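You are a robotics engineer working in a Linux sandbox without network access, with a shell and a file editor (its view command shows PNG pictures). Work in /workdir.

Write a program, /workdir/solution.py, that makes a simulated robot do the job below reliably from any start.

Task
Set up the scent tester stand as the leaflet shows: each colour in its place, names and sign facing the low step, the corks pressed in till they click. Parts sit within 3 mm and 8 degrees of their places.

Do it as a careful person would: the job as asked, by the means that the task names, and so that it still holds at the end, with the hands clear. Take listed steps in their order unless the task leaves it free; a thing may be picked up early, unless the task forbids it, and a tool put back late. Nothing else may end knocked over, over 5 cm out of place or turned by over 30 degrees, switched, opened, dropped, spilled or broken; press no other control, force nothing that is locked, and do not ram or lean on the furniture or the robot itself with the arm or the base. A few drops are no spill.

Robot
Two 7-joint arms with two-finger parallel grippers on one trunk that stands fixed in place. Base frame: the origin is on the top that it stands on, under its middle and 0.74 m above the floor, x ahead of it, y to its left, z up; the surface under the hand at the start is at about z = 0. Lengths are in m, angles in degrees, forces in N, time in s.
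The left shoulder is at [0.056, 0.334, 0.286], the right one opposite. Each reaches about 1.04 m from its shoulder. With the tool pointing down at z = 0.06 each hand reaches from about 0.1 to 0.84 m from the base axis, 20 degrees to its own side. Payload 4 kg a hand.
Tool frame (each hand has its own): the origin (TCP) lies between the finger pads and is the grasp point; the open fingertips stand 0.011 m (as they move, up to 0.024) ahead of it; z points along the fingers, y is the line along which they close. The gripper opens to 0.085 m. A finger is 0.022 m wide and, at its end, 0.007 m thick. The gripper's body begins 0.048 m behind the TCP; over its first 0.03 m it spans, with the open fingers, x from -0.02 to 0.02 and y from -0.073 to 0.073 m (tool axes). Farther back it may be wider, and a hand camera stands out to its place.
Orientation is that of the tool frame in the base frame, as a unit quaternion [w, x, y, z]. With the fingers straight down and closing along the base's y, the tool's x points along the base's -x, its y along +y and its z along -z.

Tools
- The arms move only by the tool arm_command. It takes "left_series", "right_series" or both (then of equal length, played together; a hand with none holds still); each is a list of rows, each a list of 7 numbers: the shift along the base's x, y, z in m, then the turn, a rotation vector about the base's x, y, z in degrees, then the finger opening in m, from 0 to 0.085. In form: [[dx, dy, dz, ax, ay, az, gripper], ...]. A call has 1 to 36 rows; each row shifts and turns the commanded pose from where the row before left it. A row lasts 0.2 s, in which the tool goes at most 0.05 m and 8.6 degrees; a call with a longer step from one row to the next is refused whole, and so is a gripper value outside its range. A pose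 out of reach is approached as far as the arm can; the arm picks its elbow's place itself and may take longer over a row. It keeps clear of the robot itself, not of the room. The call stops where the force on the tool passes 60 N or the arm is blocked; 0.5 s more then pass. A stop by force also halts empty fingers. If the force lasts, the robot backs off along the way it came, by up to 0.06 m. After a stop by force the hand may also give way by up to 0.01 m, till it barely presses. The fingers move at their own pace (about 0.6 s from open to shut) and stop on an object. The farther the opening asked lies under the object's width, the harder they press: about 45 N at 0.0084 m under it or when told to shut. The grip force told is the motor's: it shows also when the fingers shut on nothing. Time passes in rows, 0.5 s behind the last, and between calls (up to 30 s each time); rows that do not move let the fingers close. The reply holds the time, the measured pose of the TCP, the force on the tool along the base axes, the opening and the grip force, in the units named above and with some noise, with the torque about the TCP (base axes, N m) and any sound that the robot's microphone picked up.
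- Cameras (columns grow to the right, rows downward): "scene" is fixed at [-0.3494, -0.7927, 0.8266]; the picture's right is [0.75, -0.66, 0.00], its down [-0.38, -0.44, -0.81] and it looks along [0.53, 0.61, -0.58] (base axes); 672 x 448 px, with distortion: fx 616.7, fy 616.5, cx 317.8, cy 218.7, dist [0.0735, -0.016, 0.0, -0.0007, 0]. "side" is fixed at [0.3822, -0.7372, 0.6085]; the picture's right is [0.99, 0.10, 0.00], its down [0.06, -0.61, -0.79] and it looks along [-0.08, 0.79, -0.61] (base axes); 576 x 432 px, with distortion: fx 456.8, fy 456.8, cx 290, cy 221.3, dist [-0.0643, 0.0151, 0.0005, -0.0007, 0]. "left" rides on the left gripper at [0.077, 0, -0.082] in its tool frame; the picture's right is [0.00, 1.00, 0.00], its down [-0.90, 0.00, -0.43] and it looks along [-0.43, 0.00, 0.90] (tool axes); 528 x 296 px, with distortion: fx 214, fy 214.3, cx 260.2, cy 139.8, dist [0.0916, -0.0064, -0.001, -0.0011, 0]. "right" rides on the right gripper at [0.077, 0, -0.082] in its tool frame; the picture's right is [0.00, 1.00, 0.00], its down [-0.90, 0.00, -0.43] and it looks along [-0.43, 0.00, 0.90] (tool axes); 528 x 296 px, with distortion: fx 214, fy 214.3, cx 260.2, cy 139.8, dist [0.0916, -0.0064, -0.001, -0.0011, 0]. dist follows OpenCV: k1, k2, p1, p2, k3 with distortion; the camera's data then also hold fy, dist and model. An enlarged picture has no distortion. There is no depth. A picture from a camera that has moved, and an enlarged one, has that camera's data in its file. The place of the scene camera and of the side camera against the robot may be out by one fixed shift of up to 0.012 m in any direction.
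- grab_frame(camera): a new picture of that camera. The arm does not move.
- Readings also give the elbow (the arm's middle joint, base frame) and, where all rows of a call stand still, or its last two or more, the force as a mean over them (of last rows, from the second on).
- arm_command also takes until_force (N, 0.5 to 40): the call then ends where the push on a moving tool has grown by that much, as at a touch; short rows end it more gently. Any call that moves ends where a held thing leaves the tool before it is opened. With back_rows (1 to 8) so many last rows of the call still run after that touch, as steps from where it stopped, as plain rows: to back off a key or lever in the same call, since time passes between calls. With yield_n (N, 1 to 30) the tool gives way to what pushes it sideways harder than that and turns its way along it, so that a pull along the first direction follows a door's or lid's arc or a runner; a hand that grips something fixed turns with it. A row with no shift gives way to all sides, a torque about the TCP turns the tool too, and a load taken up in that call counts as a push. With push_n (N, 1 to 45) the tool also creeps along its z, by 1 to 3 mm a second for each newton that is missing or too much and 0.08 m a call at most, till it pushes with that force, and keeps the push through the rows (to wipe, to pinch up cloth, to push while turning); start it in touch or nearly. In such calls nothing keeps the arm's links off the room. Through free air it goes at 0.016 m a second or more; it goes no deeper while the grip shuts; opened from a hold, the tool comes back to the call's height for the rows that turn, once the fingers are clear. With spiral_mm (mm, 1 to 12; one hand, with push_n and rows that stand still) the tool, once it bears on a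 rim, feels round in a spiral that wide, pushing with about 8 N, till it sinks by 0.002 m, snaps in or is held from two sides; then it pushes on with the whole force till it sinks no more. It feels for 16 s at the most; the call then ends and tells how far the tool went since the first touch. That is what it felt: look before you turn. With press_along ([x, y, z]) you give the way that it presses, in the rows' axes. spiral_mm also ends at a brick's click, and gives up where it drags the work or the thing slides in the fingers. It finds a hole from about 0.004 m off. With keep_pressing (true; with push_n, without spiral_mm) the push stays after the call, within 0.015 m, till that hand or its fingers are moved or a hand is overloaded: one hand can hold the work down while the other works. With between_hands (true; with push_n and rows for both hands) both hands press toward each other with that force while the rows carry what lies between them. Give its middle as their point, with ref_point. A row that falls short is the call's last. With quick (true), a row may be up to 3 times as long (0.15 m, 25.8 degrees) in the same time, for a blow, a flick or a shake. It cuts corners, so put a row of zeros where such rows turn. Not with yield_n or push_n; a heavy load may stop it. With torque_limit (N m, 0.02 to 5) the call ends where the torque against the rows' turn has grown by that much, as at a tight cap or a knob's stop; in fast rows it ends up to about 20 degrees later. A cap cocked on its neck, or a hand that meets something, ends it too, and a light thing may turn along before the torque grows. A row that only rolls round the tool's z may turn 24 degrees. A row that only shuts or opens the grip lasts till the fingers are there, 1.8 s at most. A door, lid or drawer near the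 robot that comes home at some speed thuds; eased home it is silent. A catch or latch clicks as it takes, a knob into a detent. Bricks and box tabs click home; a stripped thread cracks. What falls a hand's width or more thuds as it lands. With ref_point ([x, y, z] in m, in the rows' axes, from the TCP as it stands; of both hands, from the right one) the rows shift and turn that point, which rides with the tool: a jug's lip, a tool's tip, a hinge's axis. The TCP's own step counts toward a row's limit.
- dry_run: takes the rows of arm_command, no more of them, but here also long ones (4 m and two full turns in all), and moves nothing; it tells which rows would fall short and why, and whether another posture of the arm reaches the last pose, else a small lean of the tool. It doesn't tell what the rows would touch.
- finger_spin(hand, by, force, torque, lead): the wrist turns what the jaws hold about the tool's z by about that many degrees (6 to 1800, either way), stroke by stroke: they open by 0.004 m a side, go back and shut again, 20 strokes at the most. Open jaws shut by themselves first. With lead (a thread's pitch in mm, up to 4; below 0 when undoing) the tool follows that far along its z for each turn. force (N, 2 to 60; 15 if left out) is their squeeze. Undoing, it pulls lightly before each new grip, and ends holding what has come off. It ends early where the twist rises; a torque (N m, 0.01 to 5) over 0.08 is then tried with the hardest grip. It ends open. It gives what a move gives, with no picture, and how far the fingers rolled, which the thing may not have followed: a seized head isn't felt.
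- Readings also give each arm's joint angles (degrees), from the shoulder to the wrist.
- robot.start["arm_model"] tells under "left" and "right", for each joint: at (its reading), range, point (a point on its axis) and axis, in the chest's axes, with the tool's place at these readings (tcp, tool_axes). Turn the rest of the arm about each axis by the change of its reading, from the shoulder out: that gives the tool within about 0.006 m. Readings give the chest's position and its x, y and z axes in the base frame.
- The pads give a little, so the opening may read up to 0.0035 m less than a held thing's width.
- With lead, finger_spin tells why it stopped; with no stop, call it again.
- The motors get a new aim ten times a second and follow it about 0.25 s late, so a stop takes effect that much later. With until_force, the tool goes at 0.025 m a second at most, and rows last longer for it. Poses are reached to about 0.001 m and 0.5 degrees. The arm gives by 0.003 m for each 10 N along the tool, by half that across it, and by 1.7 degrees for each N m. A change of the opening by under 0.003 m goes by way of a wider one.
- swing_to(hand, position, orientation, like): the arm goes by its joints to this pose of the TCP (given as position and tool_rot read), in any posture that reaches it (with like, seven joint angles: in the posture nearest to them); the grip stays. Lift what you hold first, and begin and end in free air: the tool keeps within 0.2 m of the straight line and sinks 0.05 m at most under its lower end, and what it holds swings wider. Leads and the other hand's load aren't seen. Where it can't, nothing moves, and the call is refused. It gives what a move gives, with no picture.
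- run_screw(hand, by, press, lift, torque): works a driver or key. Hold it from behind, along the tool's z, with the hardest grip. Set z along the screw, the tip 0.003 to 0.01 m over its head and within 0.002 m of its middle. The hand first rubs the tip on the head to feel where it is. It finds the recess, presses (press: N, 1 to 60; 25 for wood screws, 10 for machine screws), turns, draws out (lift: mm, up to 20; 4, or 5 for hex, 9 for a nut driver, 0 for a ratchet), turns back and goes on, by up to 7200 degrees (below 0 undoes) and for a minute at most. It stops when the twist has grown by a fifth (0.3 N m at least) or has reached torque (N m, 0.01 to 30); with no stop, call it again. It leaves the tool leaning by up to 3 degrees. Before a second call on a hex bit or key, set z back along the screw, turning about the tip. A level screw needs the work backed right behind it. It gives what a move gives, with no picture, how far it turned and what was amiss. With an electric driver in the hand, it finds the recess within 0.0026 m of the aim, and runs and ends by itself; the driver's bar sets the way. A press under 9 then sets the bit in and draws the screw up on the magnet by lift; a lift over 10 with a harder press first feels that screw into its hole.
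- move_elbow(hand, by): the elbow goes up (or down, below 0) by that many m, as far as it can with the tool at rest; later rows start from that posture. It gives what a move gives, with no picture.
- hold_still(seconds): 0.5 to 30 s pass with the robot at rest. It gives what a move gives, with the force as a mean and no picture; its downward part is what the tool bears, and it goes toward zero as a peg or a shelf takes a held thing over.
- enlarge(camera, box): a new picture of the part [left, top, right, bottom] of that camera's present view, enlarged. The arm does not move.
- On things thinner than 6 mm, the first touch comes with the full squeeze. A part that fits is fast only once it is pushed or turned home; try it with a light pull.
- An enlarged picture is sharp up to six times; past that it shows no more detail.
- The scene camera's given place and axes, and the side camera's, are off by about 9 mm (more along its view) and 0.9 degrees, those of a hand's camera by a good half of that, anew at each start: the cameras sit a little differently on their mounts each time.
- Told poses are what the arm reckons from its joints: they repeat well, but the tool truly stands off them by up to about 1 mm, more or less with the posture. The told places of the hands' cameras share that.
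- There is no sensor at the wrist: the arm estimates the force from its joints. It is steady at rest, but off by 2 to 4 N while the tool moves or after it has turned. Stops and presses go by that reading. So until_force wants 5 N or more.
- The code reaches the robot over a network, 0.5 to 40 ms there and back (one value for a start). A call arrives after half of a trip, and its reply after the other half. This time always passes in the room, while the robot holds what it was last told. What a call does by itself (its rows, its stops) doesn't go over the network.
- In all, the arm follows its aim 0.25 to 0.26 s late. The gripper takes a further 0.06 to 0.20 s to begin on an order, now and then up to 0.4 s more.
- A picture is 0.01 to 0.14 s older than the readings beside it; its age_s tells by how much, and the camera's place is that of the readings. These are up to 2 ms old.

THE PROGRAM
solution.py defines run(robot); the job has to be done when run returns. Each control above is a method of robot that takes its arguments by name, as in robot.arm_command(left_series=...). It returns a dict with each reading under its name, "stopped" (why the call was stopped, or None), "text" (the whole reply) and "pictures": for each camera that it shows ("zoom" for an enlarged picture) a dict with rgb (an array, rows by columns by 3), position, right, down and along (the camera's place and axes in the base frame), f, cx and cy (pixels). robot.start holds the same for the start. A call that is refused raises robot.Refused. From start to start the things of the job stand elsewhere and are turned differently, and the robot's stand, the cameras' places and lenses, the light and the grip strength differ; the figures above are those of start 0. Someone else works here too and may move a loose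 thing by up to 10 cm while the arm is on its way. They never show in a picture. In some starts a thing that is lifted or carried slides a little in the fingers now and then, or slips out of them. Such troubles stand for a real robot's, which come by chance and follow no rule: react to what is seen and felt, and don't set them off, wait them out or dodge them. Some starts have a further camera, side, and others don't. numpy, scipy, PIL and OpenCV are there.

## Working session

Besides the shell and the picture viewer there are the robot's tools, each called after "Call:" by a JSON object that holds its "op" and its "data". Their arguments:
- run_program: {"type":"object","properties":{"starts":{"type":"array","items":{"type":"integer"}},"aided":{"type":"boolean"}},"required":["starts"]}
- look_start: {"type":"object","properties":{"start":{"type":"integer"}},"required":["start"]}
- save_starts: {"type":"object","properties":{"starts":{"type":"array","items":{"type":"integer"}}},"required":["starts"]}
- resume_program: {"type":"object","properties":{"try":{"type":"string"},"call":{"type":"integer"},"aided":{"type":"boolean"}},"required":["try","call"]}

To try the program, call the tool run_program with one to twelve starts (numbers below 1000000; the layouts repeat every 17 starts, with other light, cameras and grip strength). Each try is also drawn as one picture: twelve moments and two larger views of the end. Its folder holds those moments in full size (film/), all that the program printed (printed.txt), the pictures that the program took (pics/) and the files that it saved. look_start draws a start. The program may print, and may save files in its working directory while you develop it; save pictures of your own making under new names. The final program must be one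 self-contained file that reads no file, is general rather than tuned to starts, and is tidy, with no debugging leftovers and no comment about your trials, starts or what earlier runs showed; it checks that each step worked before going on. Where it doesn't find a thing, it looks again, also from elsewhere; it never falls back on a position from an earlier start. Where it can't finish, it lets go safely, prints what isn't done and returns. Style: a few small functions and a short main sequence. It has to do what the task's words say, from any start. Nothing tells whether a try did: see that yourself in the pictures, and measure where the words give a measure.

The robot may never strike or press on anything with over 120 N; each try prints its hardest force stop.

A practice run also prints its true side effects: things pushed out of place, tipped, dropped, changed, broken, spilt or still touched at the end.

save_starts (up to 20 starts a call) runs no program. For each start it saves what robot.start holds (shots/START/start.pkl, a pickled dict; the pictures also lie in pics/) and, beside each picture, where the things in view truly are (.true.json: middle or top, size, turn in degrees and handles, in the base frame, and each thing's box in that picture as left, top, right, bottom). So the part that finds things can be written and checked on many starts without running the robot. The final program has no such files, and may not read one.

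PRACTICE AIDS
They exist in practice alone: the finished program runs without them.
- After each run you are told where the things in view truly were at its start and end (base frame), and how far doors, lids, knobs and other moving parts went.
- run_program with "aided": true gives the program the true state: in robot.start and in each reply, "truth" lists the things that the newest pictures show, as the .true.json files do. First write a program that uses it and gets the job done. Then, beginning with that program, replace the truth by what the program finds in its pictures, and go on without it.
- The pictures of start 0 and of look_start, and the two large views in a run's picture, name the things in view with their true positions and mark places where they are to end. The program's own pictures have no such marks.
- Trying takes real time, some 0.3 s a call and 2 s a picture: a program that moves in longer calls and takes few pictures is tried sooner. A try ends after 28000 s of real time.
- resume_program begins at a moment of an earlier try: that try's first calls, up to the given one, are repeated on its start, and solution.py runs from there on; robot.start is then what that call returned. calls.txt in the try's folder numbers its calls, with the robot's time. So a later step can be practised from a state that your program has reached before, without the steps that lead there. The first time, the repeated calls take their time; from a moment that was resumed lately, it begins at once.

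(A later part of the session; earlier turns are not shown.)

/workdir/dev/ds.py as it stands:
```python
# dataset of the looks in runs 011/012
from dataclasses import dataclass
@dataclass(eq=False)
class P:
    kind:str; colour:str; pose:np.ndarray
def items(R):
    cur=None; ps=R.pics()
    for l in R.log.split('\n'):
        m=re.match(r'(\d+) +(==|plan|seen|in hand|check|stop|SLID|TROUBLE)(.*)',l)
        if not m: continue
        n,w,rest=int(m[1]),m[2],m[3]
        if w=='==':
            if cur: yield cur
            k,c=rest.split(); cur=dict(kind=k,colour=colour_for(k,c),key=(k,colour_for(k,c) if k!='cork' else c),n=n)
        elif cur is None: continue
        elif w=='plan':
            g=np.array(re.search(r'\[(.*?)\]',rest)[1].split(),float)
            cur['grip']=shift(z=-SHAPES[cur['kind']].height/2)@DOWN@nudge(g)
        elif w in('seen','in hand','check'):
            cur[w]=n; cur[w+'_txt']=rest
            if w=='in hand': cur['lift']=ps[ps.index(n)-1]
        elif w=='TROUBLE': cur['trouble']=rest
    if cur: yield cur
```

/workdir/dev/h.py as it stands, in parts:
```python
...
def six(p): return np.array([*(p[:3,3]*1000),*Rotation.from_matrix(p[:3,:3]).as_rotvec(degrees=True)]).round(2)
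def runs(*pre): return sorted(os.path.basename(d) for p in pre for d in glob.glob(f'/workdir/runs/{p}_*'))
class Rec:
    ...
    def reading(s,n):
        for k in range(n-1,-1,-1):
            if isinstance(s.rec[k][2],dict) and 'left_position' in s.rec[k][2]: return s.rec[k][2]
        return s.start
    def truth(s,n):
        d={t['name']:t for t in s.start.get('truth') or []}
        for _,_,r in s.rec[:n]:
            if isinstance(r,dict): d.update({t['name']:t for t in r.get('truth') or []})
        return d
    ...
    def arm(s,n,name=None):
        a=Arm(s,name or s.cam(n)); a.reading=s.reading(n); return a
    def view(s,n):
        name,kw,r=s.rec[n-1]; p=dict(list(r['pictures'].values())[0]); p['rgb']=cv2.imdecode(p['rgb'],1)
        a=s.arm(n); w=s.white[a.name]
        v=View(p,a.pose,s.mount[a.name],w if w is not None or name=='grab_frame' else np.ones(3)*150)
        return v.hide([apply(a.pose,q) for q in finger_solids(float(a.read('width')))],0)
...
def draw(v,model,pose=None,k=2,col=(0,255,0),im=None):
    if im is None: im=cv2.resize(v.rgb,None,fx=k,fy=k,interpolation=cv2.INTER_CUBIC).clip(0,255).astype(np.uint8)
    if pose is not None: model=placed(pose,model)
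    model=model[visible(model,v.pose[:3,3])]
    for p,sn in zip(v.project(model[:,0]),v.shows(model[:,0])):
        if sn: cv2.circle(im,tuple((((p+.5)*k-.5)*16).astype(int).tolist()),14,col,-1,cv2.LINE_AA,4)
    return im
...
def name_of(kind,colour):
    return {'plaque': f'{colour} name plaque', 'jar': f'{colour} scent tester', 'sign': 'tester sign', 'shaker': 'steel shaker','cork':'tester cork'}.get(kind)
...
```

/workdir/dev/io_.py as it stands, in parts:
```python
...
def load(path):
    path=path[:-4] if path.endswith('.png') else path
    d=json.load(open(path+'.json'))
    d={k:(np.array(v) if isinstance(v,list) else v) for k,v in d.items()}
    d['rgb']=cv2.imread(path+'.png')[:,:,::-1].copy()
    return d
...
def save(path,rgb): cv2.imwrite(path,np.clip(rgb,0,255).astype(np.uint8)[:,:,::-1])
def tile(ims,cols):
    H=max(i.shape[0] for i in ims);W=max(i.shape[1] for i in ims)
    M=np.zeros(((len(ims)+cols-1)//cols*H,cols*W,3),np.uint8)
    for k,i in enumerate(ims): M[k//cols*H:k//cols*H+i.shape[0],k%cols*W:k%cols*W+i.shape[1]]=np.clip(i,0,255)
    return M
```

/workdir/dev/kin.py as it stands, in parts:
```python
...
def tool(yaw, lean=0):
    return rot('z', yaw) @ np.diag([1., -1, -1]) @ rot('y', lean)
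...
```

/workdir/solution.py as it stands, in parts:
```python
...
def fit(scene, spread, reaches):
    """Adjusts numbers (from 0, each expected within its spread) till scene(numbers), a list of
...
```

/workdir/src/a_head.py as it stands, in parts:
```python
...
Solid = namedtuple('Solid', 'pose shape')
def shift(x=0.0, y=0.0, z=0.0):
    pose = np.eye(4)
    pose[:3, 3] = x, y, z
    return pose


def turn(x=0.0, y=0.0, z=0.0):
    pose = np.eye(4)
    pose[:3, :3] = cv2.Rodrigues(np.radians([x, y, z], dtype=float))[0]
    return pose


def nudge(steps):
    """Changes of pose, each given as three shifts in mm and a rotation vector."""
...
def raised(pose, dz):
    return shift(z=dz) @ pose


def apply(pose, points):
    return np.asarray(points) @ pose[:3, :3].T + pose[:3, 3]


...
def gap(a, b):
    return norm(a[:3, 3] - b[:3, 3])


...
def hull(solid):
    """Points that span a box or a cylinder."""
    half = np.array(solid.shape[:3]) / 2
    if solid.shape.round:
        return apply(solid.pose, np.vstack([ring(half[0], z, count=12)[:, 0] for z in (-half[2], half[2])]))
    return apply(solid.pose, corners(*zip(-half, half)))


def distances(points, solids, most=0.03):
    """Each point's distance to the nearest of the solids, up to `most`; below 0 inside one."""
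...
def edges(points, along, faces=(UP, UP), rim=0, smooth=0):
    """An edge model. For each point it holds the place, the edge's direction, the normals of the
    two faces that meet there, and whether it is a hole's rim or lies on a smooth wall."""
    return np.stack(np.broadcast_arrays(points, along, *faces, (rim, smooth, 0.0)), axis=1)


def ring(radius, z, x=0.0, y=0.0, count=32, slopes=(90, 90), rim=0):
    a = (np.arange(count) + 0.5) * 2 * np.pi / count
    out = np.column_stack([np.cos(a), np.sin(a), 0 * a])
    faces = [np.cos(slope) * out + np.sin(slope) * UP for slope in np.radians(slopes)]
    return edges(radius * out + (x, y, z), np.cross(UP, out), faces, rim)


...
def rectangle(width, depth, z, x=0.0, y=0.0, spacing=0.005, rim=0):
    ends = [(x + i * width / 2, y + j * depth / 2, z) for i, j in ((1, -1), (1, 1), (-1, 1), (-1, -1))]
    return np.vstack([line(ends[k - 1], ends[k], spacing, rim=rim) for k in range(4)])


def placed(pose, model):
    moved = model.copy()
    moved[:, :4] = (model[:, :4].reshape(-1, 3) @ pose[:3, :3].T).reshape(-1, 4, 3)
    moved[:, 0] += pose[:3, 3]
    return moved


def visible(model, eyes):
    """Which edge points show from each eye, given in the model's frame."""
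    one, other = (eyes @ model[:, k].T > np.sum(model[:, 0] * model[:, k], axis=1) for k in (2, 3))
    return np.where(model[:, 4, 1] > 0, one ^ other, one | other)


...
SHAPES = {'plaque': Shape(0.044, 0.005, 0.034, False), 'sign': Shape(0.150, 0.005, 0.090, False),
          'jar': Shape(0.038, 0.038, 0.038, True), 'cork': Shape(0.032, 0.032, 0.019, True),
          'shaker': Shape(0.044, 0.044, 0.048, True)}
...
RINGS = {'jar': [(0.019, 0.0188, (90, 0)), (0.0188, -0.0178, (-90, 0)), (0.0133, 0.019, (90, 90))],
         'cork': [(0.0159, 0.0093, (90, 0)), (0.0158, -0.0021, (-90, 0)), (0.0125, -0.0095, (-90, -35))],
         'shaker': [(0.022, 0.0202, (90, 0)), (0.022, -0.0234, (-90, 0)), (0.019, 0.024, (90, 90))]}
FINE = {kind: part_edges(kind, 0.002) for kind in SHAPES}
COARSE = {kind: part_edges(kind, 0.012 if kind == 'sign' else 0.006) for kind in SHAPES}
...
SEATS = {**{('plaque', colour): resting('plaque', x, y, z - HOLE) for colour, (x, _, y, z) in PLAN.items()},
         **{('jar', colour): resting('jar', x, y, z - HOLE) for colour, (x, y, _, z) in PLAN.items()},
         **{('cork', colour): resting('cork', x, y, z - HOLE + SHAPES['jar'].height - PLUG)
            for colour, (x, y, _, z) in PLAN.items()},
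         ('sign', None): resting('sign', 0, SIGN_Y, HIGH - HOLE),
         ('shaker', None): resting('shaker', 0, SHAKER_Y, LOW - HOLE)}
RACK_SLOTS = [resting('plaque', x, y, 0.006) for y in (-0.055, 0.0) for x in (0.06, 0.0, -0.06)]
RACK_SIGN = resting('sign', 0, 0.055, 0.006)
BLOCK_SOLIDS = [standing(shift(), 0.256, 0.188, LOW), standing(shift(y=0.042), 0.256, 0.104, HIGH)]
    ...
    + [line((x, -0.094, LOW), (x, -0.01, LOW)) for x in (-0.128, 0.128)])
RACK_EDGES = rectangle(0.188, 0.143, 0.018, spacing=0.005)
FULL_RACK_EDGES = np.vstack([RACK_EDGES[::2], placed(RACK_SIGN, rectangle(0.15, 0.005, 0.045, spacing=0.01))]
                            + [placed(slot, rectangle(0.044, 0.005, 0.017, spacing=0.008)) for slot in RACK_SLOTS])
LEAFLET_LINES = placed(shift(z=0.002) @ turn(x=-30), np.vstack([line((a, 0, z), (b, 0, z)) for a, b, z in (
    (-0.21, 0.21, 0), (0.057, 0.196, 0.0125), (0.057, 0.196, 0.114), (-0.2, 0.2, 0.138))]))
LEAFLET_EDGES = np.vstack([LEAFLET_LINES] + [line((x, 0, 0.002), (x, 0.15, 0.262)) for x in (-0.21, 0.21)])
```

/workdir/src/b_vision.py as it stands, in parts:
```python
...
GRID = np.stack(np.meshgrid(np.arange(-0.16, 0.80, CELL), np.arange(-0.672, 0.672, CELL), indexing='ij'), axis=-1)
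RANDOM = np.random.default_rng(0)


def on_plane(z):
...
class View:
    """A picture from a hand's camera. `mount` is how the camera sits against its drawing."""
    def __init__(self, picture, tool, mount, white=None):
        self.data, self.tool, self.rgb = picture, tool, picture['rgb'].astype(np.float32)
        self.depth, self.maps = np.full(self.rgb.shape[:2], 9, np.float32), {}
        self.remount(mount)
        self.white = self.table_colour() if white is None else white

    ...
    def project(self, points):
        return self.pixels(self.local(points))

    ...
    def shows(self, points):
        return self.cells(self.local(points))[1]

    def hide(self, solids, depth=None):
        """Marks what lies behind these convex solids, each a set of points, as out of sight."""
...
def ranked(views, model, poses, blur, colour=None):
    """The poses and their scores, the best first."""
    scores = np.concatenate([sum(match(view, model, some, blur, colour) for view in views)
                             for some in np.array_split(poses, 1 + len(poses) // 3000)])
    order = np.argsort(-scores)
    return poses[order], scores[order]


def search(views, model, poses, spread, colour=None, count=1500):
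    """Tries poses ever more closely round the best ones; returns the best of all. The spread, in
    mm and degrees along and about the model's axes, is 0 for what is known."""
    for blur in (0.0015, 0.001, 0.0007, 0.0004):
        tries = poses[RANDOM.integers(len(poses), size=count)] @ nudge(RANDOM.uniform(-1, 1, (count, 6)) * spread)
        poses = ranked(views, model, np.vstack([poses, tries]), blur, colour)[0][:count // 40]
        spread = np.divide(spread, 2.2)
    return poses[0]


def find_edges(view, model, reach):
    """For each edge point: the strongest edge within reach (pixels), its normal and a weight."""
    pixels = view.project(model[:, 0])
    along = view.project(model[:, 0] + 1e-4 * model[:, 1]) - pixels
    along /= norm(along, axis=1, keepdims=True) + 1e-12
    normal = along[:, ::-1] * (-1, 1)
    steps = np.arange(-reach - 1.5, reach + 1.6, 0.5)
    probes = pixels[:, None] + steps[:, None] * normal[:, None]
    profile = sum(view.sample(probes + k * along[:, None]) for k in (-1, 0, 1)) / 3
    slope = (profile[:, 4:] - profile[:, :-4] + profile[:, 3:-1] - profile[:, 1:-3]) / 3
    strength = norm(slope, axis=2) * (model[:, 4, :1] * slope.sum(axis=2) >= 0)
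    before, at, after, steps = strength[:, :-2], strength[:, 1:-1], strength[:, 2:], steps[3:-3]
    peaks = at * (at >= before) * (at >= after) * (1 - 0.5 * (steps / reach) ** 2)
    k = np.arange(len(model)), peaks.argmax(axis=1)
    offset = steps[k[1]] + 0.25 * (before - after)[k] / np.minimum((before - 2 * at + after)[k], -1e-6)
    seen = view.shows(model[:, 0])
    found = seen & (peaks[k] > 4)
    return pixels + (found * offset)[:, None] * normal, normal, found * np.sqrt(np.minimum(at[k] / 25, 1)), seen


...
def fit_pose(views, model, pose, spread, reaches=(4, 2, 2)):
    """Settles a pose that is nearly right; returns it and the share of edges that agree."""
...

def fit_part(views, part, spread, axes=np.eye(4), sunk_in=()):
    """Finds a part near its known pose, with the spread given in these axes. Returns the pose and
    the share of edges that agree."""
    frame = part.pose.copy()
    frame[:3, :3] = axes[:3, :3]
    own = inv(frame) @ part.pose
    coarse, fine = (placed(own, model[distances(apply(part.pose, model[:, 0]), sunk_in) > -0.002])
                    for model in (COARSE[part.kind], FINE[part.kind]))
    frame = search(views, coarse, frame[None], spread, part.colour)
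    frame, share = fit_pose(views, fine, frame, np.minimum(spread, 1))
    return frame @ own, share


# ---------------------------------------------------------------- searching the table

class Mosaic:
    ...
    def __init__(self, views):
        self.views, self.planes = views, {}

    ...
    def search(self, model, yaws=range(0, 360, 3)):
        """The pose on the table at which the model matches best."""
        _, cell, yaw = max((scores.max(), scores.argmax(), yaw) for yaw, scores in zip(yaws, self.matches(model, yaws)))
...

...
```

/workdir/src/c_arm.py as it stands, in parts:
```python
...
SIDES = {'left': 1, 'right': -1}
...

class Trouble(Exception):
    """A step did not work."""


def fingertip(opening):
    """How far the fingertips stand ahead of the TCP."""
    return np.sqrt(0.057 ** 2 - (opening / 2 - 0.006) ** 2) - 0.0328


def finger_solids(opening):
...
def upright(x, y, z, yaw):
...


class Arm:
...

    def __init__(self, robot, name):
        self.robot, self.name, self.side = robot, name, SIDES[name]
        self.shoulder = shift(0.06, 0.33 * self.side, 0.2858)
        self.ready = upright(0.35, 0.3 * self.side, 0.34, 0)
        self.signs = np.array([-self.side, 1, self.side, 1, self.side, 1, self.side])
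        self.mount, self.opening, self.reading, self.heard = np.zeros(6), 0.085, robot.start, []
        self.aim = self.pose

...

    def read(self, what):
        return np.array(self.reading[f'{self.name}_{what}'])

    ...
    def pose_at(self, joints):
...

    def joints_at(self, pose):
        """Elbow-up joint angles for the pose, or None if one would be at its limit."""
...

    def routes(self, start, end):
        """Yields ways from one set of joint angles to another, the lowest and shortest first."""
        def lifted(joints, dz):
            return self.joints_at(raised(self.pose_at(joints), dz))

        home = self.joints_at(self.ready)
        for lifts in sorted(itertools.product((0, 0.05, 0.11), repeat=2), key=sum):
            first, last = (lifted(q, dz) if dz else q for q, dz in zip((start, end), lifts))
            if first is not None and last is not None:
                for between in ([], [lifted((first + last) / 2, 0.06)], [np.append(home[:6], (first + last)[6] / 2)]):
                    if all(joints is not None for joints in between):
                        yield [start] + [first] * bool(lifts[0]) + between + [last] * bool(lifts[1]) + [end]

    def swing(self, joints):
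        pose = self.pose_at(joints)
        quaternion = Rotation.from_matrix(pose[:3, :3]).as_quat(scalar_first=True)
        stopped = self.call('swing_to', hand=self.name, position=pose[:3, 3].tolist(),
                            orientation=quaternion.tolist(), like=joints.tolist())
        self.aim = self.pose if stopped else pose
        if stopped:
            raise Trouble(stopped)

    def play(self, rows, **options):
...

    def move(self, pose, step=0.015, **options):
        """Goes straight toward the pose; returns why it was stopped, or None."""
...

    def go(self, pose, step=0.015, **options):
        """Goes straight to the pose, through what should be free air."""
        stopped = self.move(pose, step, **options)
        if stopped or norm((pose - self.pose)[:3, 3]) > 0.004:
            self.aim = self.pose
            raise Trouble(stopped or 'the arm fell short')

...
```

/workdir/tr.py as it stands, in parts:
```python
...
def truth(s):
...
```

View /tmp/a.png

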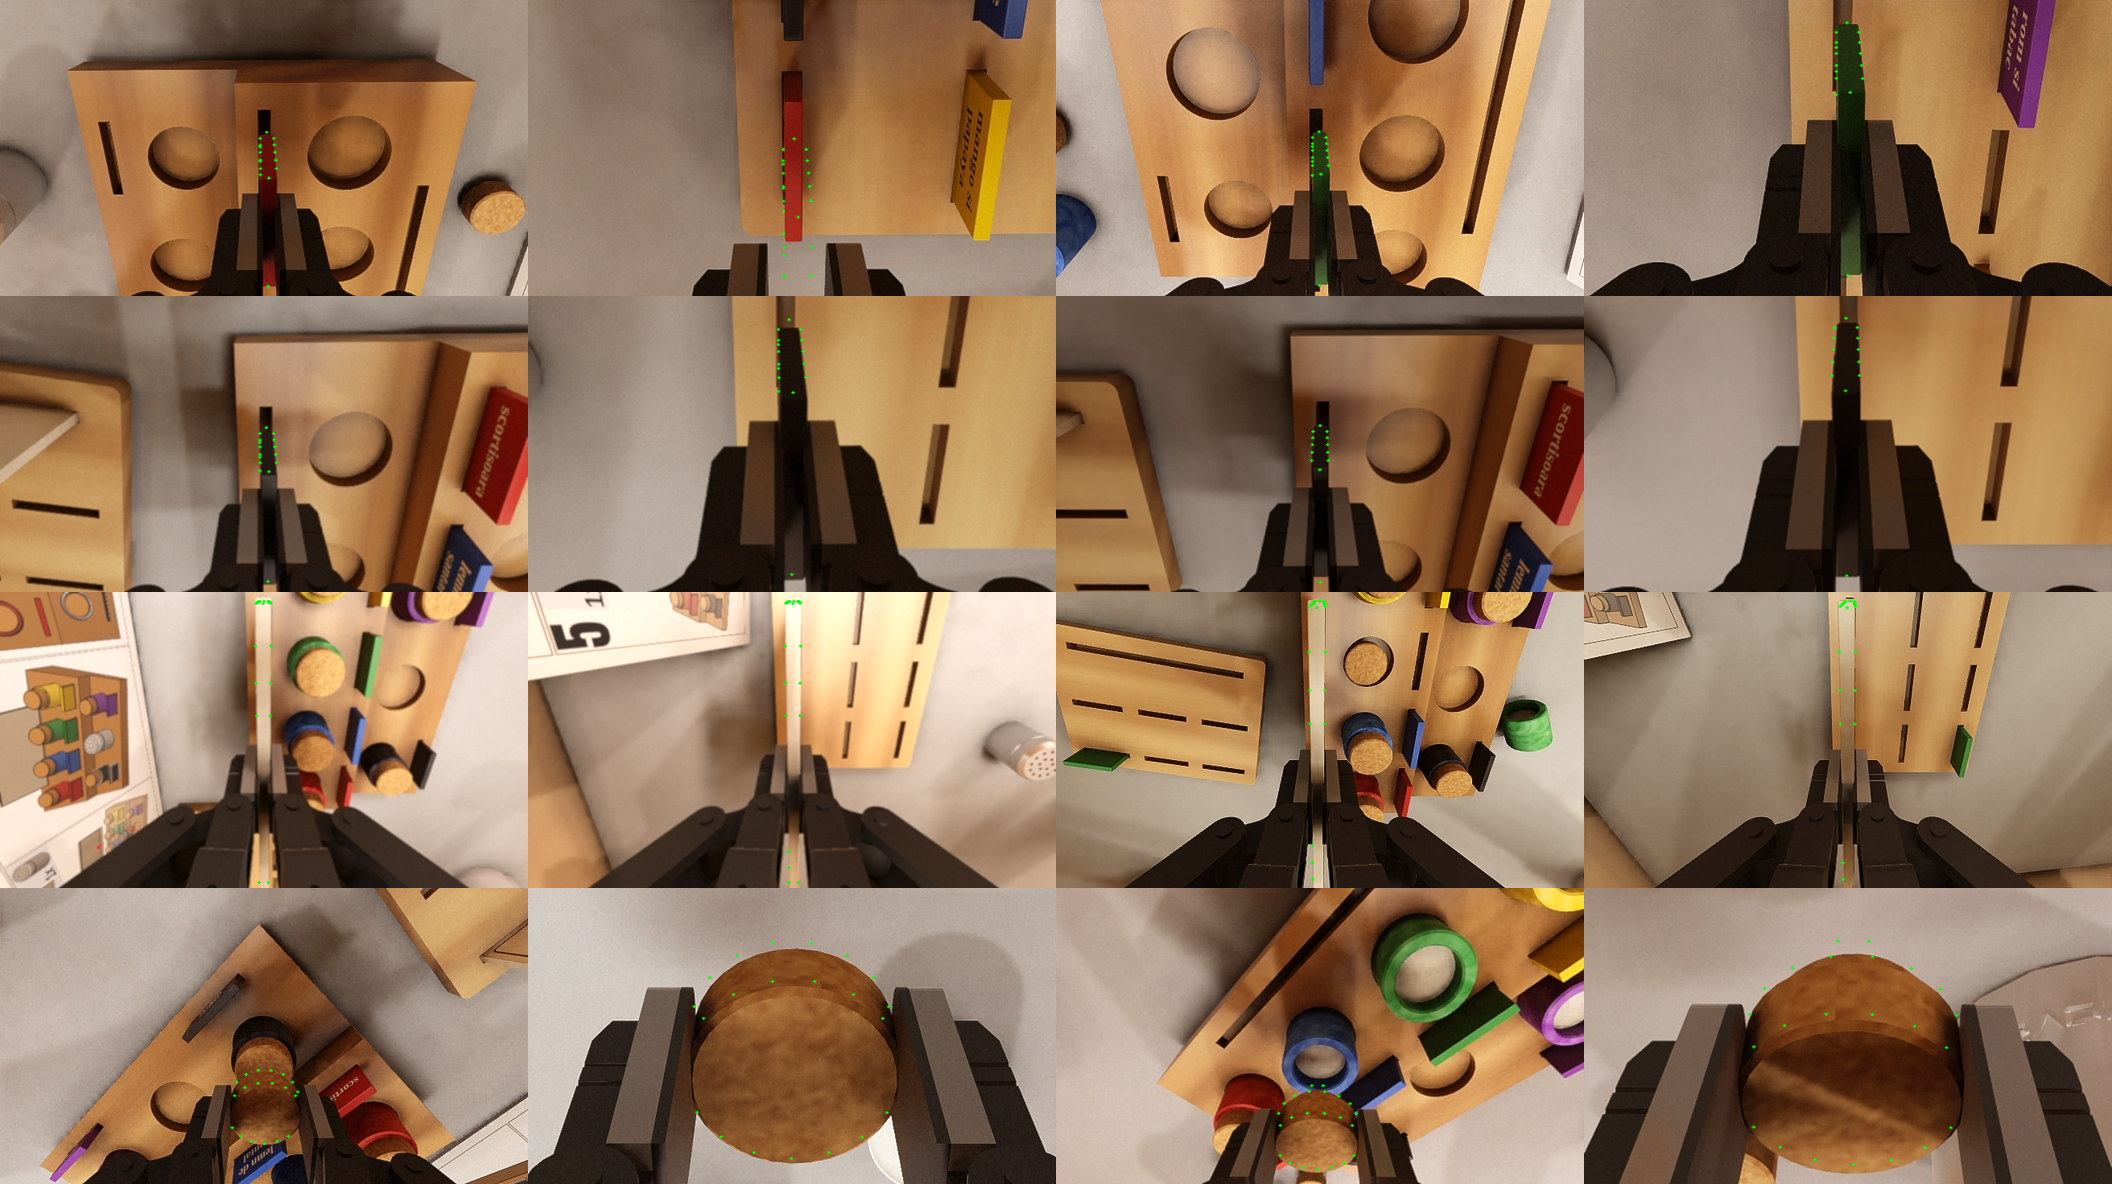

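```bash
cd /workdir; cat > /tmp/t6.py <<'E'
exec(open('dev/h.py').read()); exec(open('dev/ds.py').read())
E=[]
for run in runs('012'):
    R=Rec(run); aim={}; errs={}
    for i,(name,kw,r) in enumerate(R.rec):
        if not isinstance(r,dict): continue
        if name=='swing_to':
            h=kw['hand']; p=shift(*kw['position']); p[:3,:3]=Rotation.from_quat(kw['orientation'],scalar_first=True).as_matrix(); aim[h]=p
        elif name=='arm_command':
            h='left' if 'left_series' in kw else 'right'
            for row in kw[h+'_series']:
                p=aim[h].copy(); p[:3,3]+=row[:3]; p[:3,:3]=turn(*row[3:6])[:3,:3]@p[:3,:3]; aim[h]=p
        if name in('swing_to','arm_command','hold_still'):
            a=R.arm(i+1,h); d=np.append((a.pose-aim[h])[:3,3]*1000,Rotation.from_matrix(a.pose[:3,:3]@aim[h][:3,:3].T).as_rotvec(degrees=True)); errs[i+1]=d
    for it in items(R):
        if 'in hand' in it and 'check' in it:
            n=it['in hand']; E.append([errs[n-1],errs[n+1],errs[it['seen']-1],errs[it['seen']+2]])
E=np.array(E); E=E[(np.abs(E)<2).all((1,2))]; print(len(E))
for a,b in((0,1),(2,3)):
    print('rms',E[:,a].std(0),E[:,b].std(0),'diff',(E[:,a]-E[:,b]).std(0),'mean',E[:,a].mean(0),E[:,b].mean(0))
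# cork profile: edges along the near side in zoomed lift pictures
ims=[]
for run,k in (('012_start0',0),('012_start7',2),('012_start10',1)):
    R=Rec(run); it=[i for i in items(R) if i['kind']=='cork' and 'lift' in i][k]
    for n,pose in ((it['lift'],None),(it['seen'],1)):
        v=R.view(n); g=(v.tool if pose is None else raised(v.tool,-.06))@inv(it['grip'])
        base=np.vstack([ring(.016,-.0025,count=48,slopes=(-90,0))]+[COARSE['cork'][COARSE['cork'][:,4,1]>0]])
        def model(x): return np.vstack([ring(.016+x[3],.0075+x[4],count=48,slopes=(60,0)),ring(.016+x[3],-.0025+x[5],count=48,slopes=(-90,0)),ring(.015+x[6],.0095,count=48)])
        vis=visible(model(np.zeros(7)),(inv(g)@v.pose)[:3,3])
        x,s=fit(lambda x:[(v,placed(g@shift(*x[:3]),model(x)[vis]))],np.array([1,1,.3,.3,.7,.7,.7])*1e-3,[8,6,4,3,2,2])
        print(run,n,x*1000,s); ims.append(draw(v,model(x),g@shift(*x[:3]),k=2)[:, 200:860])
save('/tmp/a.png',tile(ims,3))
E
python3 /tmp/t6.py
```

```text
182
rms [0.22 0.22 0.24 0.13 0.14 0.15] [0.29 0.27 0.28 0.13 0.14 0.16] diff [0.34 0.32 0.35 0.06 0.05 0.12] mean [-0.11  0.02  0.1  -0.    0.01 -0.05] [-0.16 -0.   -0.2  -0.    0.02 -0.04]
rms [0.23 0.25 0.26 0.13 0.14 0.15] [0.3  0.26 0.37 0.14 0.13 0.15] diff [0.37 0.38 0.42 0.08 0.08 0.13] mean [ 0.   -0.02  0.04  0.01  0.    0.02] [-0.07  0.01 -0.06 -0.01  0.03  0.01]
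012_start0 328 [-1.07  0.04  0.07  0.04  0.97 -0.11  0.05] 0.9139784946236559
012_start0 322 [-0.18  0.22  0.   -0.12  1.99  1.22  0.88] 0.9829059829059829
012_start7 367 [-1.36 -0.39  0.06  0.06  0.85 -0.12  0.1 ] 0.8829787234042553
012_start7 361 [-0.86  1.23  0.02 -0.08  2.    1.1   0.92] 0.9829059829059829
012_start10 425 [-0.44 -0.52  0.06  0.18  0.9  -0.14  0.21] 0.9175257731958762
012_start10 419 [ 0.23 -1.08 -0.02 -0.73  1.99 -2.81  0.26] 0.8547008547008547
```

View /tmp/a.png

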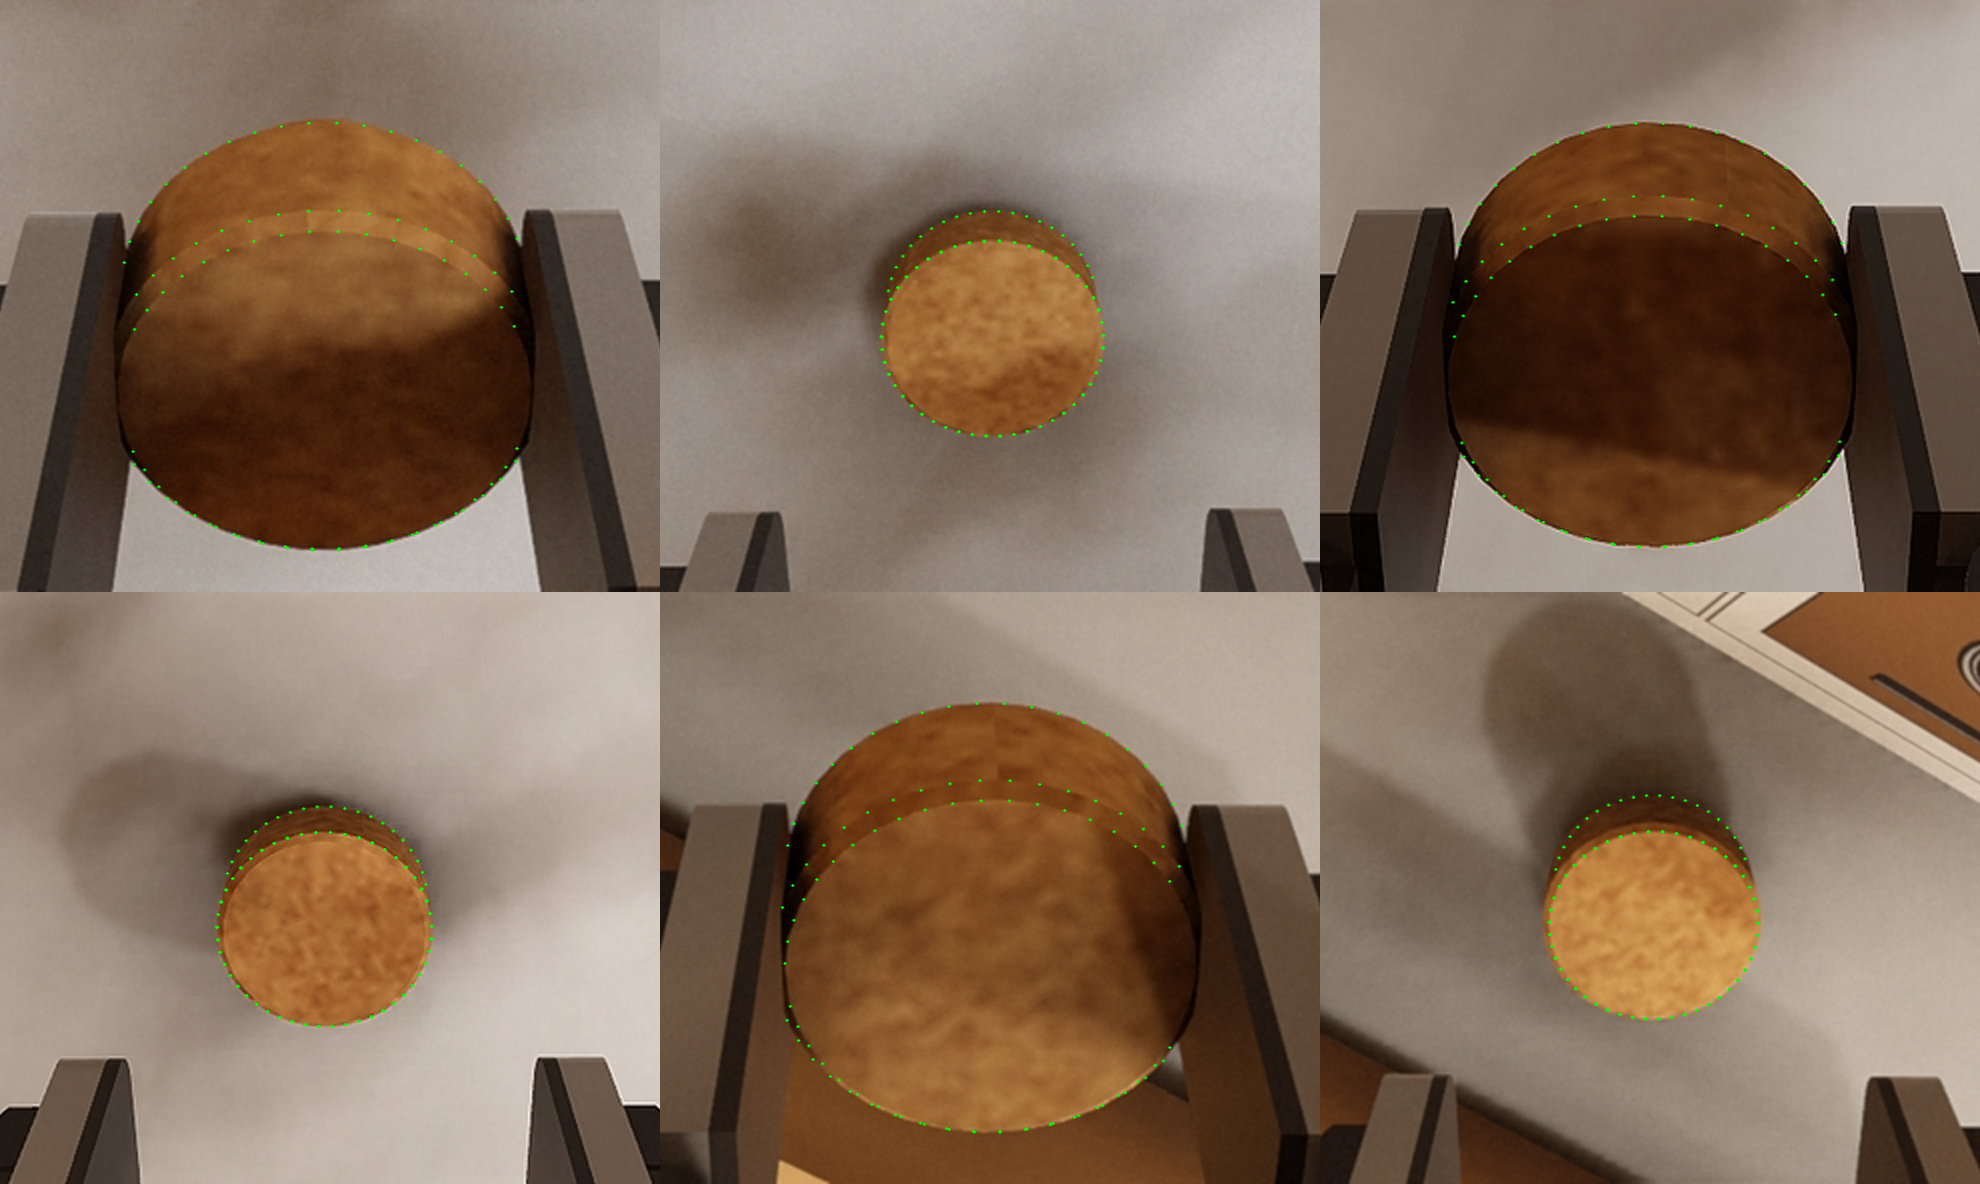

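```bash
cd /workdir; grep -h "STOP" runs/012_*/full.txt | sed 's/.*STOP //' | sed 's/[0-9.]\+/N/g' | cut -c1-110 | sort | uniq -c | sort -rn | head; python3 - <<'E'
import pickle,re,glob
seen=set()
for f in sorted(glob.glob('/workdir/runs/012_*/rec.pkl')):
    s,rec=pickle.load(open(f,'rb'))
    for n,kw,r in rec:
        if isinstance(r,dict):
            t=r.get('stopped')
            if t:
                k=re.sub(r'[-0-9.]+|left|right','',t)
                if k not in seen: seen.add(k); print(n,{a:b for a,b in kw.items() if 'series' not in a and a not in('position','orientation','like')},t)
            if 'spiral_mm' in kw:
                t=[l for l in r['text'].split('\n') if 'spiral' in l or 'felt' in l or 'touch' in l]; k=re.sub(r'[-0-9.]+|left|right','',str(t))
                if k not in seen: seen.add(k); print('SP',t,[k for k in r if not k.startswith(('left','right'))])
        else: print(r)
E
```

```text
     91 stopped in row N (left hand): the force on the tool changed by as much as was asked; the commanded pose now l 
     77 stopped in row N (right hand): the force on the tool changed by as much as was asked; the commanded pose now  
     11 stopped in row N (right hand): the force on the tool changed by as much as was asked; the commanded pose now l
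      6 stopped in row N (right hand): it sank and bears again, or is held from two sides; the commanded pose is now t
      4 stopped in row N (left hand): the force on the tool changed by as much as was asked; the commanded pose now li
      3 stopped in row N (left hand): the held thing left the tool; the commanded pose is now the measured one 
      2 stopped in row N (right hand): the held thing left the tool; the commanded pose is now the measured one 
      1 stopped in row N (left hand): the held thing left the tool; the commanded pose is now the measured one {'head 
      1 stopped (right hand): the held thing left the tool; the commanded pose is now the measured one {'head pan, til
      1 stopped (left hand): the held thing left the tool; the commanded pose is now the measured one {'head pan, tilt
arm_command {'until_force': 8} stopped in row 11 (right hand): the force on the tool changed by as much as was asked; the commanded pose now lies on the row's line, as far along as the tool got
arm_command {'push_n': 10, 'spiral_mm': 4, 'press_along': [0, 0, -1]} stopped in row 3 (right hand): it sank and bears again, or is held from two sides; the commanded pose is now the measured one
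SP ['the right tool went since the first touch: [-0.0028, -0.0008, -0.0101]'] ['stopped', 'text', 'time', 'the right tool went since the first touch', 'chest position', 'chest axes', 'stopped in row 3 (right hand)', 'truth', 'pictures']
arm_command {'until_force': 10} stopped in row 2 (left hand): the held thing left the tool; the commanded pose is now the measured one
swing_to {'hand': 'left'} stopped (left hand): the held thing left the tool; the commanded pose is now the measured one
```

```bash
cd /workdir; python3 - <<'E'
s=open('src/a_head.py').read()
s=s.replace("'cork': [(0.0159, 0.0093, (90, 0)), (0.0158, -0.0021, (-90, 0)), (0.0125, -0.0095, (-90, -35))],",
"'cork': [(0.016, 0.0085, (45, 0)), (0.016, -0.0025, (-90, 0)), (0.015, 0.0095, (90, 90)),\n                  (0.0125, -0.0095, (-90, -35))],")
a=s.index("RACK_EDGES = "); b=s.index("LEAFLET_LINES = ")
s=s[:a]+'''RACK_EDGES = np.vstack(
    [rectangle(0.188, 0.143, 0.018), rectangle(0.1512, 0.0059, 0.018, 0, 0.055, 0.008, rim=1)]
    + [rectangle(0.0452, 0.0059, 0.018, *slot[:2, 3], rim=1) for slot in RACK_SLOTS])
FULL_RACK_EDGES = np.vstack(
    [rectangle(0.188, 0.143, 0.018, spacing=0.01), placed(RACK_SIGN, rectangle(0.15, 0.005, 0.045, spacing=0.01))]
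    + [placed(slot, rectangle(0.044, 0.005, 0.017, spacing=0.008)) for slot in RACK_SLOTS])
'''+s[b:]
s+='''

@dataclass(eq=False)
class Part:
    """A part of the kit. A lost one's pose tells only where to look first."""
    kind: str
    colour: str
    pose: np.ndarray
    lost: bool = False
    unread: bool = False
    done: bool = False

    @property
    def shape(self):
        return SHAPES[self.kind]

    @property
    def solid(self):
        return Solid(self.pose, self.shape)


@dataclass(eq=False)
class Fixture:
    """The block, the rack or the leaflet, with its edges and its solids in its own frame."""
    edges: np.ndarray
    own_solids: list
    pose: np.ndarray = None
    lost: bool = False

    @property
    def solids(self):
        return [] if self.pose is None else [Solid(self.pose @ pose, shape) for pose, shape in self.own_solids]

    def bears(self, pose):
        return distances(np.array([[*pose[:2, 3], 0.01]]), self.solids)[0] < 0


class Trouble(Exception):
    """A step did not work."""
'''
open('src/a_head.py','w').write(s)

s=open('src/b_vision.py').read()
a=s.index("def search(views"); b=s.index("def find_edges")
s=s[:a]+'''def search(views, model, poses, spread, colour=None, blur=0.0008, count=1200):
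    """Tries poses ever more closely round the best ones; returns the best of all. The spread, in
    mm and degrees along and about the model's axes, is 0 for what is known."""
    for k in range(4):
        steps = RANDOM.uniform(-1, 1, (count, 6)) * spread / 2.2 ** k
        poses = np.vstack([poses, poses[RANDOM.integers(len(poses), size=count)] @ nudge(steps)])
        poses = ranked(views, model, poses, blur / 1.4 ** k, colour)[0][:count // 30]
    return poses[0]


'''+s[b:]
a=s.index("def fit_part"); b=s.index("# ---------------------------------------------------------------- searching the table")
s=s[:a]+'''def fit_part(views, part, pose, spread, axes=np.eye(4), sunk_in=()):
    """Finds a part near a pose, with the spread given in these axes. Returns a Sighting."""
    frame = pose.copy()
    frame[:3, :3] = axes[:3, :3]
    own, model = inv(frame) @ pose, FINE[part.kind]
    model = placed(own, model[distances(apply(pose, model[:, 0]), sunk_in) > -0.001])
    frame = search(views, model, frame[None], spread, part.colour)
    frame, share = fit_pose(views, model, frame, np.minimum(spread, 0.5))
    score = ranked(views, model, frame[None], 0.0004, part.colour)[1][0]
    count = sum(view.shows(apply(frame, model[visible(model, (inv(frame) @ view.pose)[:3, 3]), 0])).sum() for view in views)
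    return Sighting(score, frame @ own, share, score / max(count, 30))


def fit_fixture(views, fixture, parts, spread=(8, 8, 0, 0, 0, 2)):
    """The pose of the block or the rack, from its edges and those of the parts on it, and the share that agree."""
    own = [Part(part.kind, part.colour, inv(fixture.pose) @ part.pose) for part in parts]
    model = np.vstack([fixture.edges[distances(fixture.edges[:, 0], [part.solid for part in own]) > 0.003]]
                      + [placed(part.pose, COARSE[part.kind]) for part in own])
    model = model[distances(model[:, 0], fixture.own_solids + [part.solid for part in own]) > -0.0008]
    for view in views:
        view.hide([hull(part.solid) for part in parts])
    return fit_pose(views, model, search(views, model, fixture.pose[None], spread, count=500), np.minimum(spread, 1))


'''+s[b:]
s=s.replace("RANDOM = np.random.default_rng(0)\n","RANDOM = np.random.default_rng(0)\nSighting = namedtuple('Sighting', 'score pose share mean')\n")
open('src/b_vision.py','w').write(s)

s=open('src/c_arm.py').read()
a=s.index("class Trouble"); b=s.index("def fingertip")
s=s[:a]+s[b:]
a=s.index("    def __init__(self, robot, name)"); b=s.index("    def read(self")
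s=s[:a]+'''    def __init__(self, robot, name, heard):
        self.robot, self.name, self.side, self.heard = robot, name, SIDES[name], heard
        self.shoulder = shift(0.06, 0.33 * self.side, 0.2858)
        self.ready = upright(0.35, 0.3 * self.side, 0.34, 0)
        self.signs = np.array([-self.side, 1, self.side, 1, self.side, 1, self.side])
        self.mount, self.white, self.picture = np.zeros(6), None, None
        self.opening, self.reading = 0.085, robot.start
        self.aim = self.pose

    def call(self, control, **arguments):
        """Works a control of the robot; returns why it was stopped, or None."""
        try:
            self.reading = getattr(self.robot, control)(**arguments)
        except self.robot.Refused as refusal:
            raise Trouble(f'{control} was refused: {refusal}') from refusal
        self.heard += re.findall(r'snap|pop', str(self.reading.get('heard')))
        if self.opening == 0 and self.read('width') < 0.002:
            raise Trouble('the fingers are empty')
        return self.reading['stopped']

'''+s[b:]
a=s.index("    def routes(self"); b=s.index("    def swing(self")
s=s[:a]+'''    def routes(self, start, end):
        """Yields ways from one set of joint angles to another, the lowest and shortest first."""
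        def lifted(joints, dz):
            return self.joints_at(raised(self.pose_at(joints), dz))

        for lifts in sorted(itertools.product((0, 0.04, 0.09, 0.16), repeat=2), key=sum):
            first, last = (lifted(q, dz) if dz else q for q, dz in zip((start, end), lifts))
            if first is None or last is None:
                continue
            middle, height = (first + last) / 2, max(self.pose_at(q)[2, 3] for q in (first, last))
            detours = [self.joints_at(upright(x, y * self.side, height + 0.02, 0)) for x, y in ((0.3, 0.1), (0.33, 0.3))]
            for between in [[], [lifted(middle, 0.05)]] + [[np.append(q[:6], middle[6])] for q in detours if q is not None]:
                if all(joints is not None for joints in between):
                    yield [start] + [first] * bool(lifts[0]) + between + [last] * bool(lifts[1]) + [end]

'''+s[b:]
a=s.index("    def go(self")
s=s[:a]+'''    def go(self, pose, **options):
        """Goes straight to the pose, through what should be free air."""
        for _ in range(2):
            stopped = self.move(pose, **options)
            if gap(pose, self.pose) < 0.0025:
                return
            if stopped:
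                raise Trouble(stopped)
            self.aim = self.pose
        raise Trouble('the arm fell short')

    def grip(self, opening):
        self.opening = min(float(opening), 0.085)
        self.play([[0] * 6])

    def look(self, points=None):
        """A picture with the arm at rest: the whole one, or enlarged round the points."""
        self.call('hold_still', seconds=0.5)
        if points is None:
            picture = self.picture = self.robot.grab_frame(camera=self.name)['pictures'][self.name]
        else:
            pixels = View(self.picture, self.pose, self.mount, self.white).project(points)
            size = np.array(self.picture['rgb'].shape[1::-1])
            low, high = np.clip([pixels.min(axis=0) - 8, pixels.max(axis=0) + 8], 0, size)
            half = size / 2 * np.clip(((high - low) / size).max(), 1 / 4, 0.95)
            middle = np.clip((low + high) / 2, half, size - half)
            box = np.round([*(middle - half), *(middle + half)]).astype(int).tolist()
            picture = self.robot.enlarge(camera=self.name, box=box)['pictures']['zoom']
        fingers = [apply(self.pose, solid) for solid in finger_solids(float(self.read('width')))]
        return View(picture, self.pose, self.mount, self.white).hide(fingers, depth=0)
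'''
open('src/c_arm.py','w').write(s)
E
cat > /tmp/t7.py <<'E'
exec(open('dev/h.py').read()); exec(open('dev/ds.py').read())
import collections
S=collections.defaultdict(list)
for run in runs('012'):
    R=Rec(run); t0=time.time()
    for it in items(R):
        kind=it['kind']; part=Part(kind,it['colour'],None)
        if 'seen' in it and SHAPES[kind].round:
            v=R.view(it['seen']); g=raised(v.tool,-.06)@inv(it['grip']); g=shift(*g[:2,3],SHAPES[kind].height/2)
            s=fit_part([v],part,g,[10,10,0,0,0,0]); S['seen',kind].append([s.share,s.mean])
            if s.share<.65 or s.mean<.3: print(run,it['seen'],'seen',kind,it['colour'],round(s.share,2),round(s.mean,2),it.get('trouble','')[:30])
        if 'lift' in it and SHAPES[kind].round and R.arm(it['lift']).read('width')>.01:
            v=R.view(it['lift']); g=v.tool@inv(it['grip']); c=v.tool@shift(*(inv(v.tool)@g)[:3,3])
            s=fit_part([v],part,g,[10,.5,10,0,8,0],v.tool); d=six(inv(c)@s.pose@inv(g)@c)
            s1=fit_part([v],part,g,[10,.5,10,0,0,0],v.tool); d1=six(inv(c)@s1.pose@inv(g)@c)
            S['held',kind].append([s.share,s.mean,d[0],d[1],d[2],d[4],d1[0],d1[2],s.score/s1.score])
        if 'check' in it:
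            v=R.view(it['check']); seat=R.block@SEATS[it['key']]; t=R.truth(it['check']).get(name_of(kind,it['colour']))
            sunk=[Solid(R.block@q.pose,q.shape) for q in BLOCK_SOLIDS]+([Solid(R.block@SEATS['jar',it['key'][1]],SHAPES['jar'])] if kind=='cork' else [])
            s=fit_part([v],part,seat,[1.5,1.5,1.5,0,0,0] if SHAPES[kind].round else [1,3,1,0,0,1],seat,sunk); d=six(inv(seat)@s.pose)
            S['check',kind].append([s.share,s.mean,*d[:3]])
            if s.share<.6 or s.mean<.25 or norm(d[:3])>2.8: print(run,it['check'],'check',kind,it['colour'],round(s.share,2),round(s.mean,2),d[:3],(t['tilt'],((t['centre']-seat[:3,3])*1000).round()) if kind!='cork' else '')
for k in sorted(S): a=np.array(S[k]); print(k,len(a),*[np.percentile(c,[2,10,50,90,98]).round(2).tolist() for c in a.T],sep='\n   ' if k[0]=='held' else ' ')
E
time python3 /tmp/t7.py
```

```text
Traceback (most recent call last):
  File "/tmp/t7.py", line 18, in <module>
    v=R.view(it['check']); seat=R.block@SEATS[it['key']]; t=R.truth(it['check']).get(name_of(kind,it['colour']))
  File "<string>", line 31, in view
  File "<string>", line 28, in arm
TypeError: Arm.__init__() missing 1 required positional argument: 'heard'

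real	0m1.034s
user	0m0.799s
sys	0m0.149s
```

```bash
cd /workdir; sed -i 's/a=Arm(s,name or s.cam(n))/a=Arm(s,name or s.cam(n),[])/' dev/h.py; time python3 /tmp/t7.py
```

```text
012_start0 99 check plaque blue 0.97 0.75 [1.02 0.44 2.99] (0, array([ 0., -1., -0.]))
012_start0 121 check plaque green 0.99 0.76 [0.79 0.09 2.96] (0, array([-0.,  0., -0.]))
012_start0 467 check sign None 0.84 0.75 [-1.7  -3.42 -0.81] (2, array([-2.,  1.,  0.]))
012_start10 276 seen jar blue 0.18 -0.27  it is not where it was {'name
012_start10 459 seen cork tan 0.07 -0.27  it is not where it was 
012_start10 519 seen cork tan 0.31 -0.21  it is not where it was 
012_start14 75 check plaque red 0.85 0.71 [-1.17 -0.28  3.49] (0, array([ 0., -0.,  0.]))
012_start15 424 seen cork tan 0.23 -0.23  it is not where it was 
012_start15 498 check cork tan 0.3 -0.08 [ 1.13 -2.63  0.01] 
012_start15 550 seen cork tan 0.5 0.61  it is not where it was 
012_start3 472 check cork tan 0.22 -0.11 [ 0.97 -0.45 -2.15] 
012_start4 207 seen jar red 0.79 -0.01 
012_start4 223 check jar red 0.79 -0.01 [-0.17 -1.01 -0.63] (90, array([-241., -165.,  -36.]))
012_start4 501 check cork tan 0.33 -0.04 [ 0.92 -0.85 -4.01] 
012_start5 159 check plaque black 0.79 0.67 [-2.48  1.61 -1.35] (0, array([2., 0., 0.]))
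012_start5 225 check jar blue 0.57 0.5 [ 1.35 -1.21 -1.41] (0, array([1., 0., 0.]))
012_start5 401 check cork tan 0.8 0.63 [-1.06  2.44  1.  ] 
('check', 'cork') 56 [0.3, 0.76, 0.83, 0.9, 0.92] [-0.07, 0.52, 0.63, 0.71, 0.72] [-1.06, -0.76, 0.22, 1.13, 1.71] [-1.44, -0.87, -0.38, 1.04, 2.0] [-1.95, 0.08, 0.74, 1.26, 1.44]
('check', 'jar') 57 [0.77, 0.85, 0.92, 0.96, 0.98] [0.49, 0.51, 0.56, 0.61, 0.63] [-1.27, -0.74, -0.01, 1.28, 2.06] [-1.19, -0.97, -0.18, 0.59, 1.47] [-0.92, -0.65, -0.51, -0.19, -0.02]
('check', 'plaque') 56 [0.67, 0.74, 0.94, 1.0, 1.0] [0.54, 0.63, 0.73, 0.79, 0.81] [-1.3, -0.92, 0.16, 1.23, 1.68] [-1.2, -0.84, -0.3, 0.66, 1.93] [-1.76, -1.4, -0.7, 0.96, 2.99]
('check', 'shaker') 8 [0.87, 0.88, 0.91, 0.96, 0.96] [0.68, 0.69, 0.71, 0.78, 0.78] [-1.13, -1.02, 0.08, 0.51, 0.79] [-0.92, -0.91, -0.2, 0.44, 0.81] [0.14, 0.17, 0.69, 1.03, 1.17]
('check', 'sign') 5 [0.85, 0.86, 0.95, 0.98, 0.99] [0.51, 0.59, 0.75, 0.82, 0.82] [-1.61, -1.24, -0.08, 1.02, 1.53] [-3.18, -2.21, -0.38, 1.34, 1.98] [-0.78, -0.65, -0.03, 0.16, 0.25]
('held', 'cork')
   59
   [0.76, 0.8, 0.89, 0.93, 0.94]
   [0.53, 0.54, 0.59, 0.65, 0.69]
   [-1.98, -1.52, -0.57, 0.83, 1.03]
   [-0.04, 0.05, 0.21, 0.46, 0.7]
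   [-1.43, -1.17, -0.56, -0.13, 0.36]
   [-0.39, -0.23, 0.0, 0.21, 0.41]
   [-1.96, -1.59, -0.59, 0.84, 1.04]
   [-1.55, -1.14, -0.55, -0.2, 0.4]
   [0.98, 0.99, 1.0, 1.03, 1.04]
('held', 'jar')
   57
   [0.62, 0.74, 0.85, 0.92, 0.95]
   [0.39, 0.44, 0.53, 0.63, 0.69]
   [-2.28, -1.82, -0.65, 0.54, 0.84]
   [-0.05, 0.04, 0.2, 0.44, 0.66]
   [0.22, 0.39, 0.9, 1.39, 2.01]
   [-0.97, -0.83, -0.5, -0.16, 1.81]
   [-2.42, -1.8, -0.58, 0.56, 0.79]
   [0.31, 0.44, 0.93, 1.47, 1.67]
   [0.98, 0.99, 1.02, 1.06, 1.11]
('held', 'shaker')
   9
   [0.78, 0.82, 0.84, 0.91, 0.94]
   [0.5, 0.58, 0.66, 0.69, 0.7]
   [-1.21, -1.03, -0.21, 0.4, 0.68]
   [0.06, 0.11, 0.15, 0.4, 0.5]
   [-0.78, -0.56, -0.2, 0.37, 0.42]
   [-0.38, -0.33, -0.22, -0.11, -0.1]
   [-1.21, -1.0, -0.18, 0.72, 0.8]
   [-0.76, -0.57, -0.24, 0.19, 0.33]
   [1.0, 1.0, 1.01, 1.04, 1.06]
('seen', 'cork') 67 [0.25, 0.8, 0.86, 0.9, 0.92] [-0.22, 0.67, 0.73, 0.76, 0.78]
('seen', 'jar') 62 [0.79, 0.83, 0.92, 0.98, 0.99] [0.11, 0.56, 0.62, 0.66, 0.69]
('seen', 'shaker') 9 [0.8, 0.83, 0.9, 0.96, 0.97] [0.59, 0.6, 0.64, 0.72, 0.73]
real	1m56.627s
user	3m42.350s
sys	0m0.625s
```

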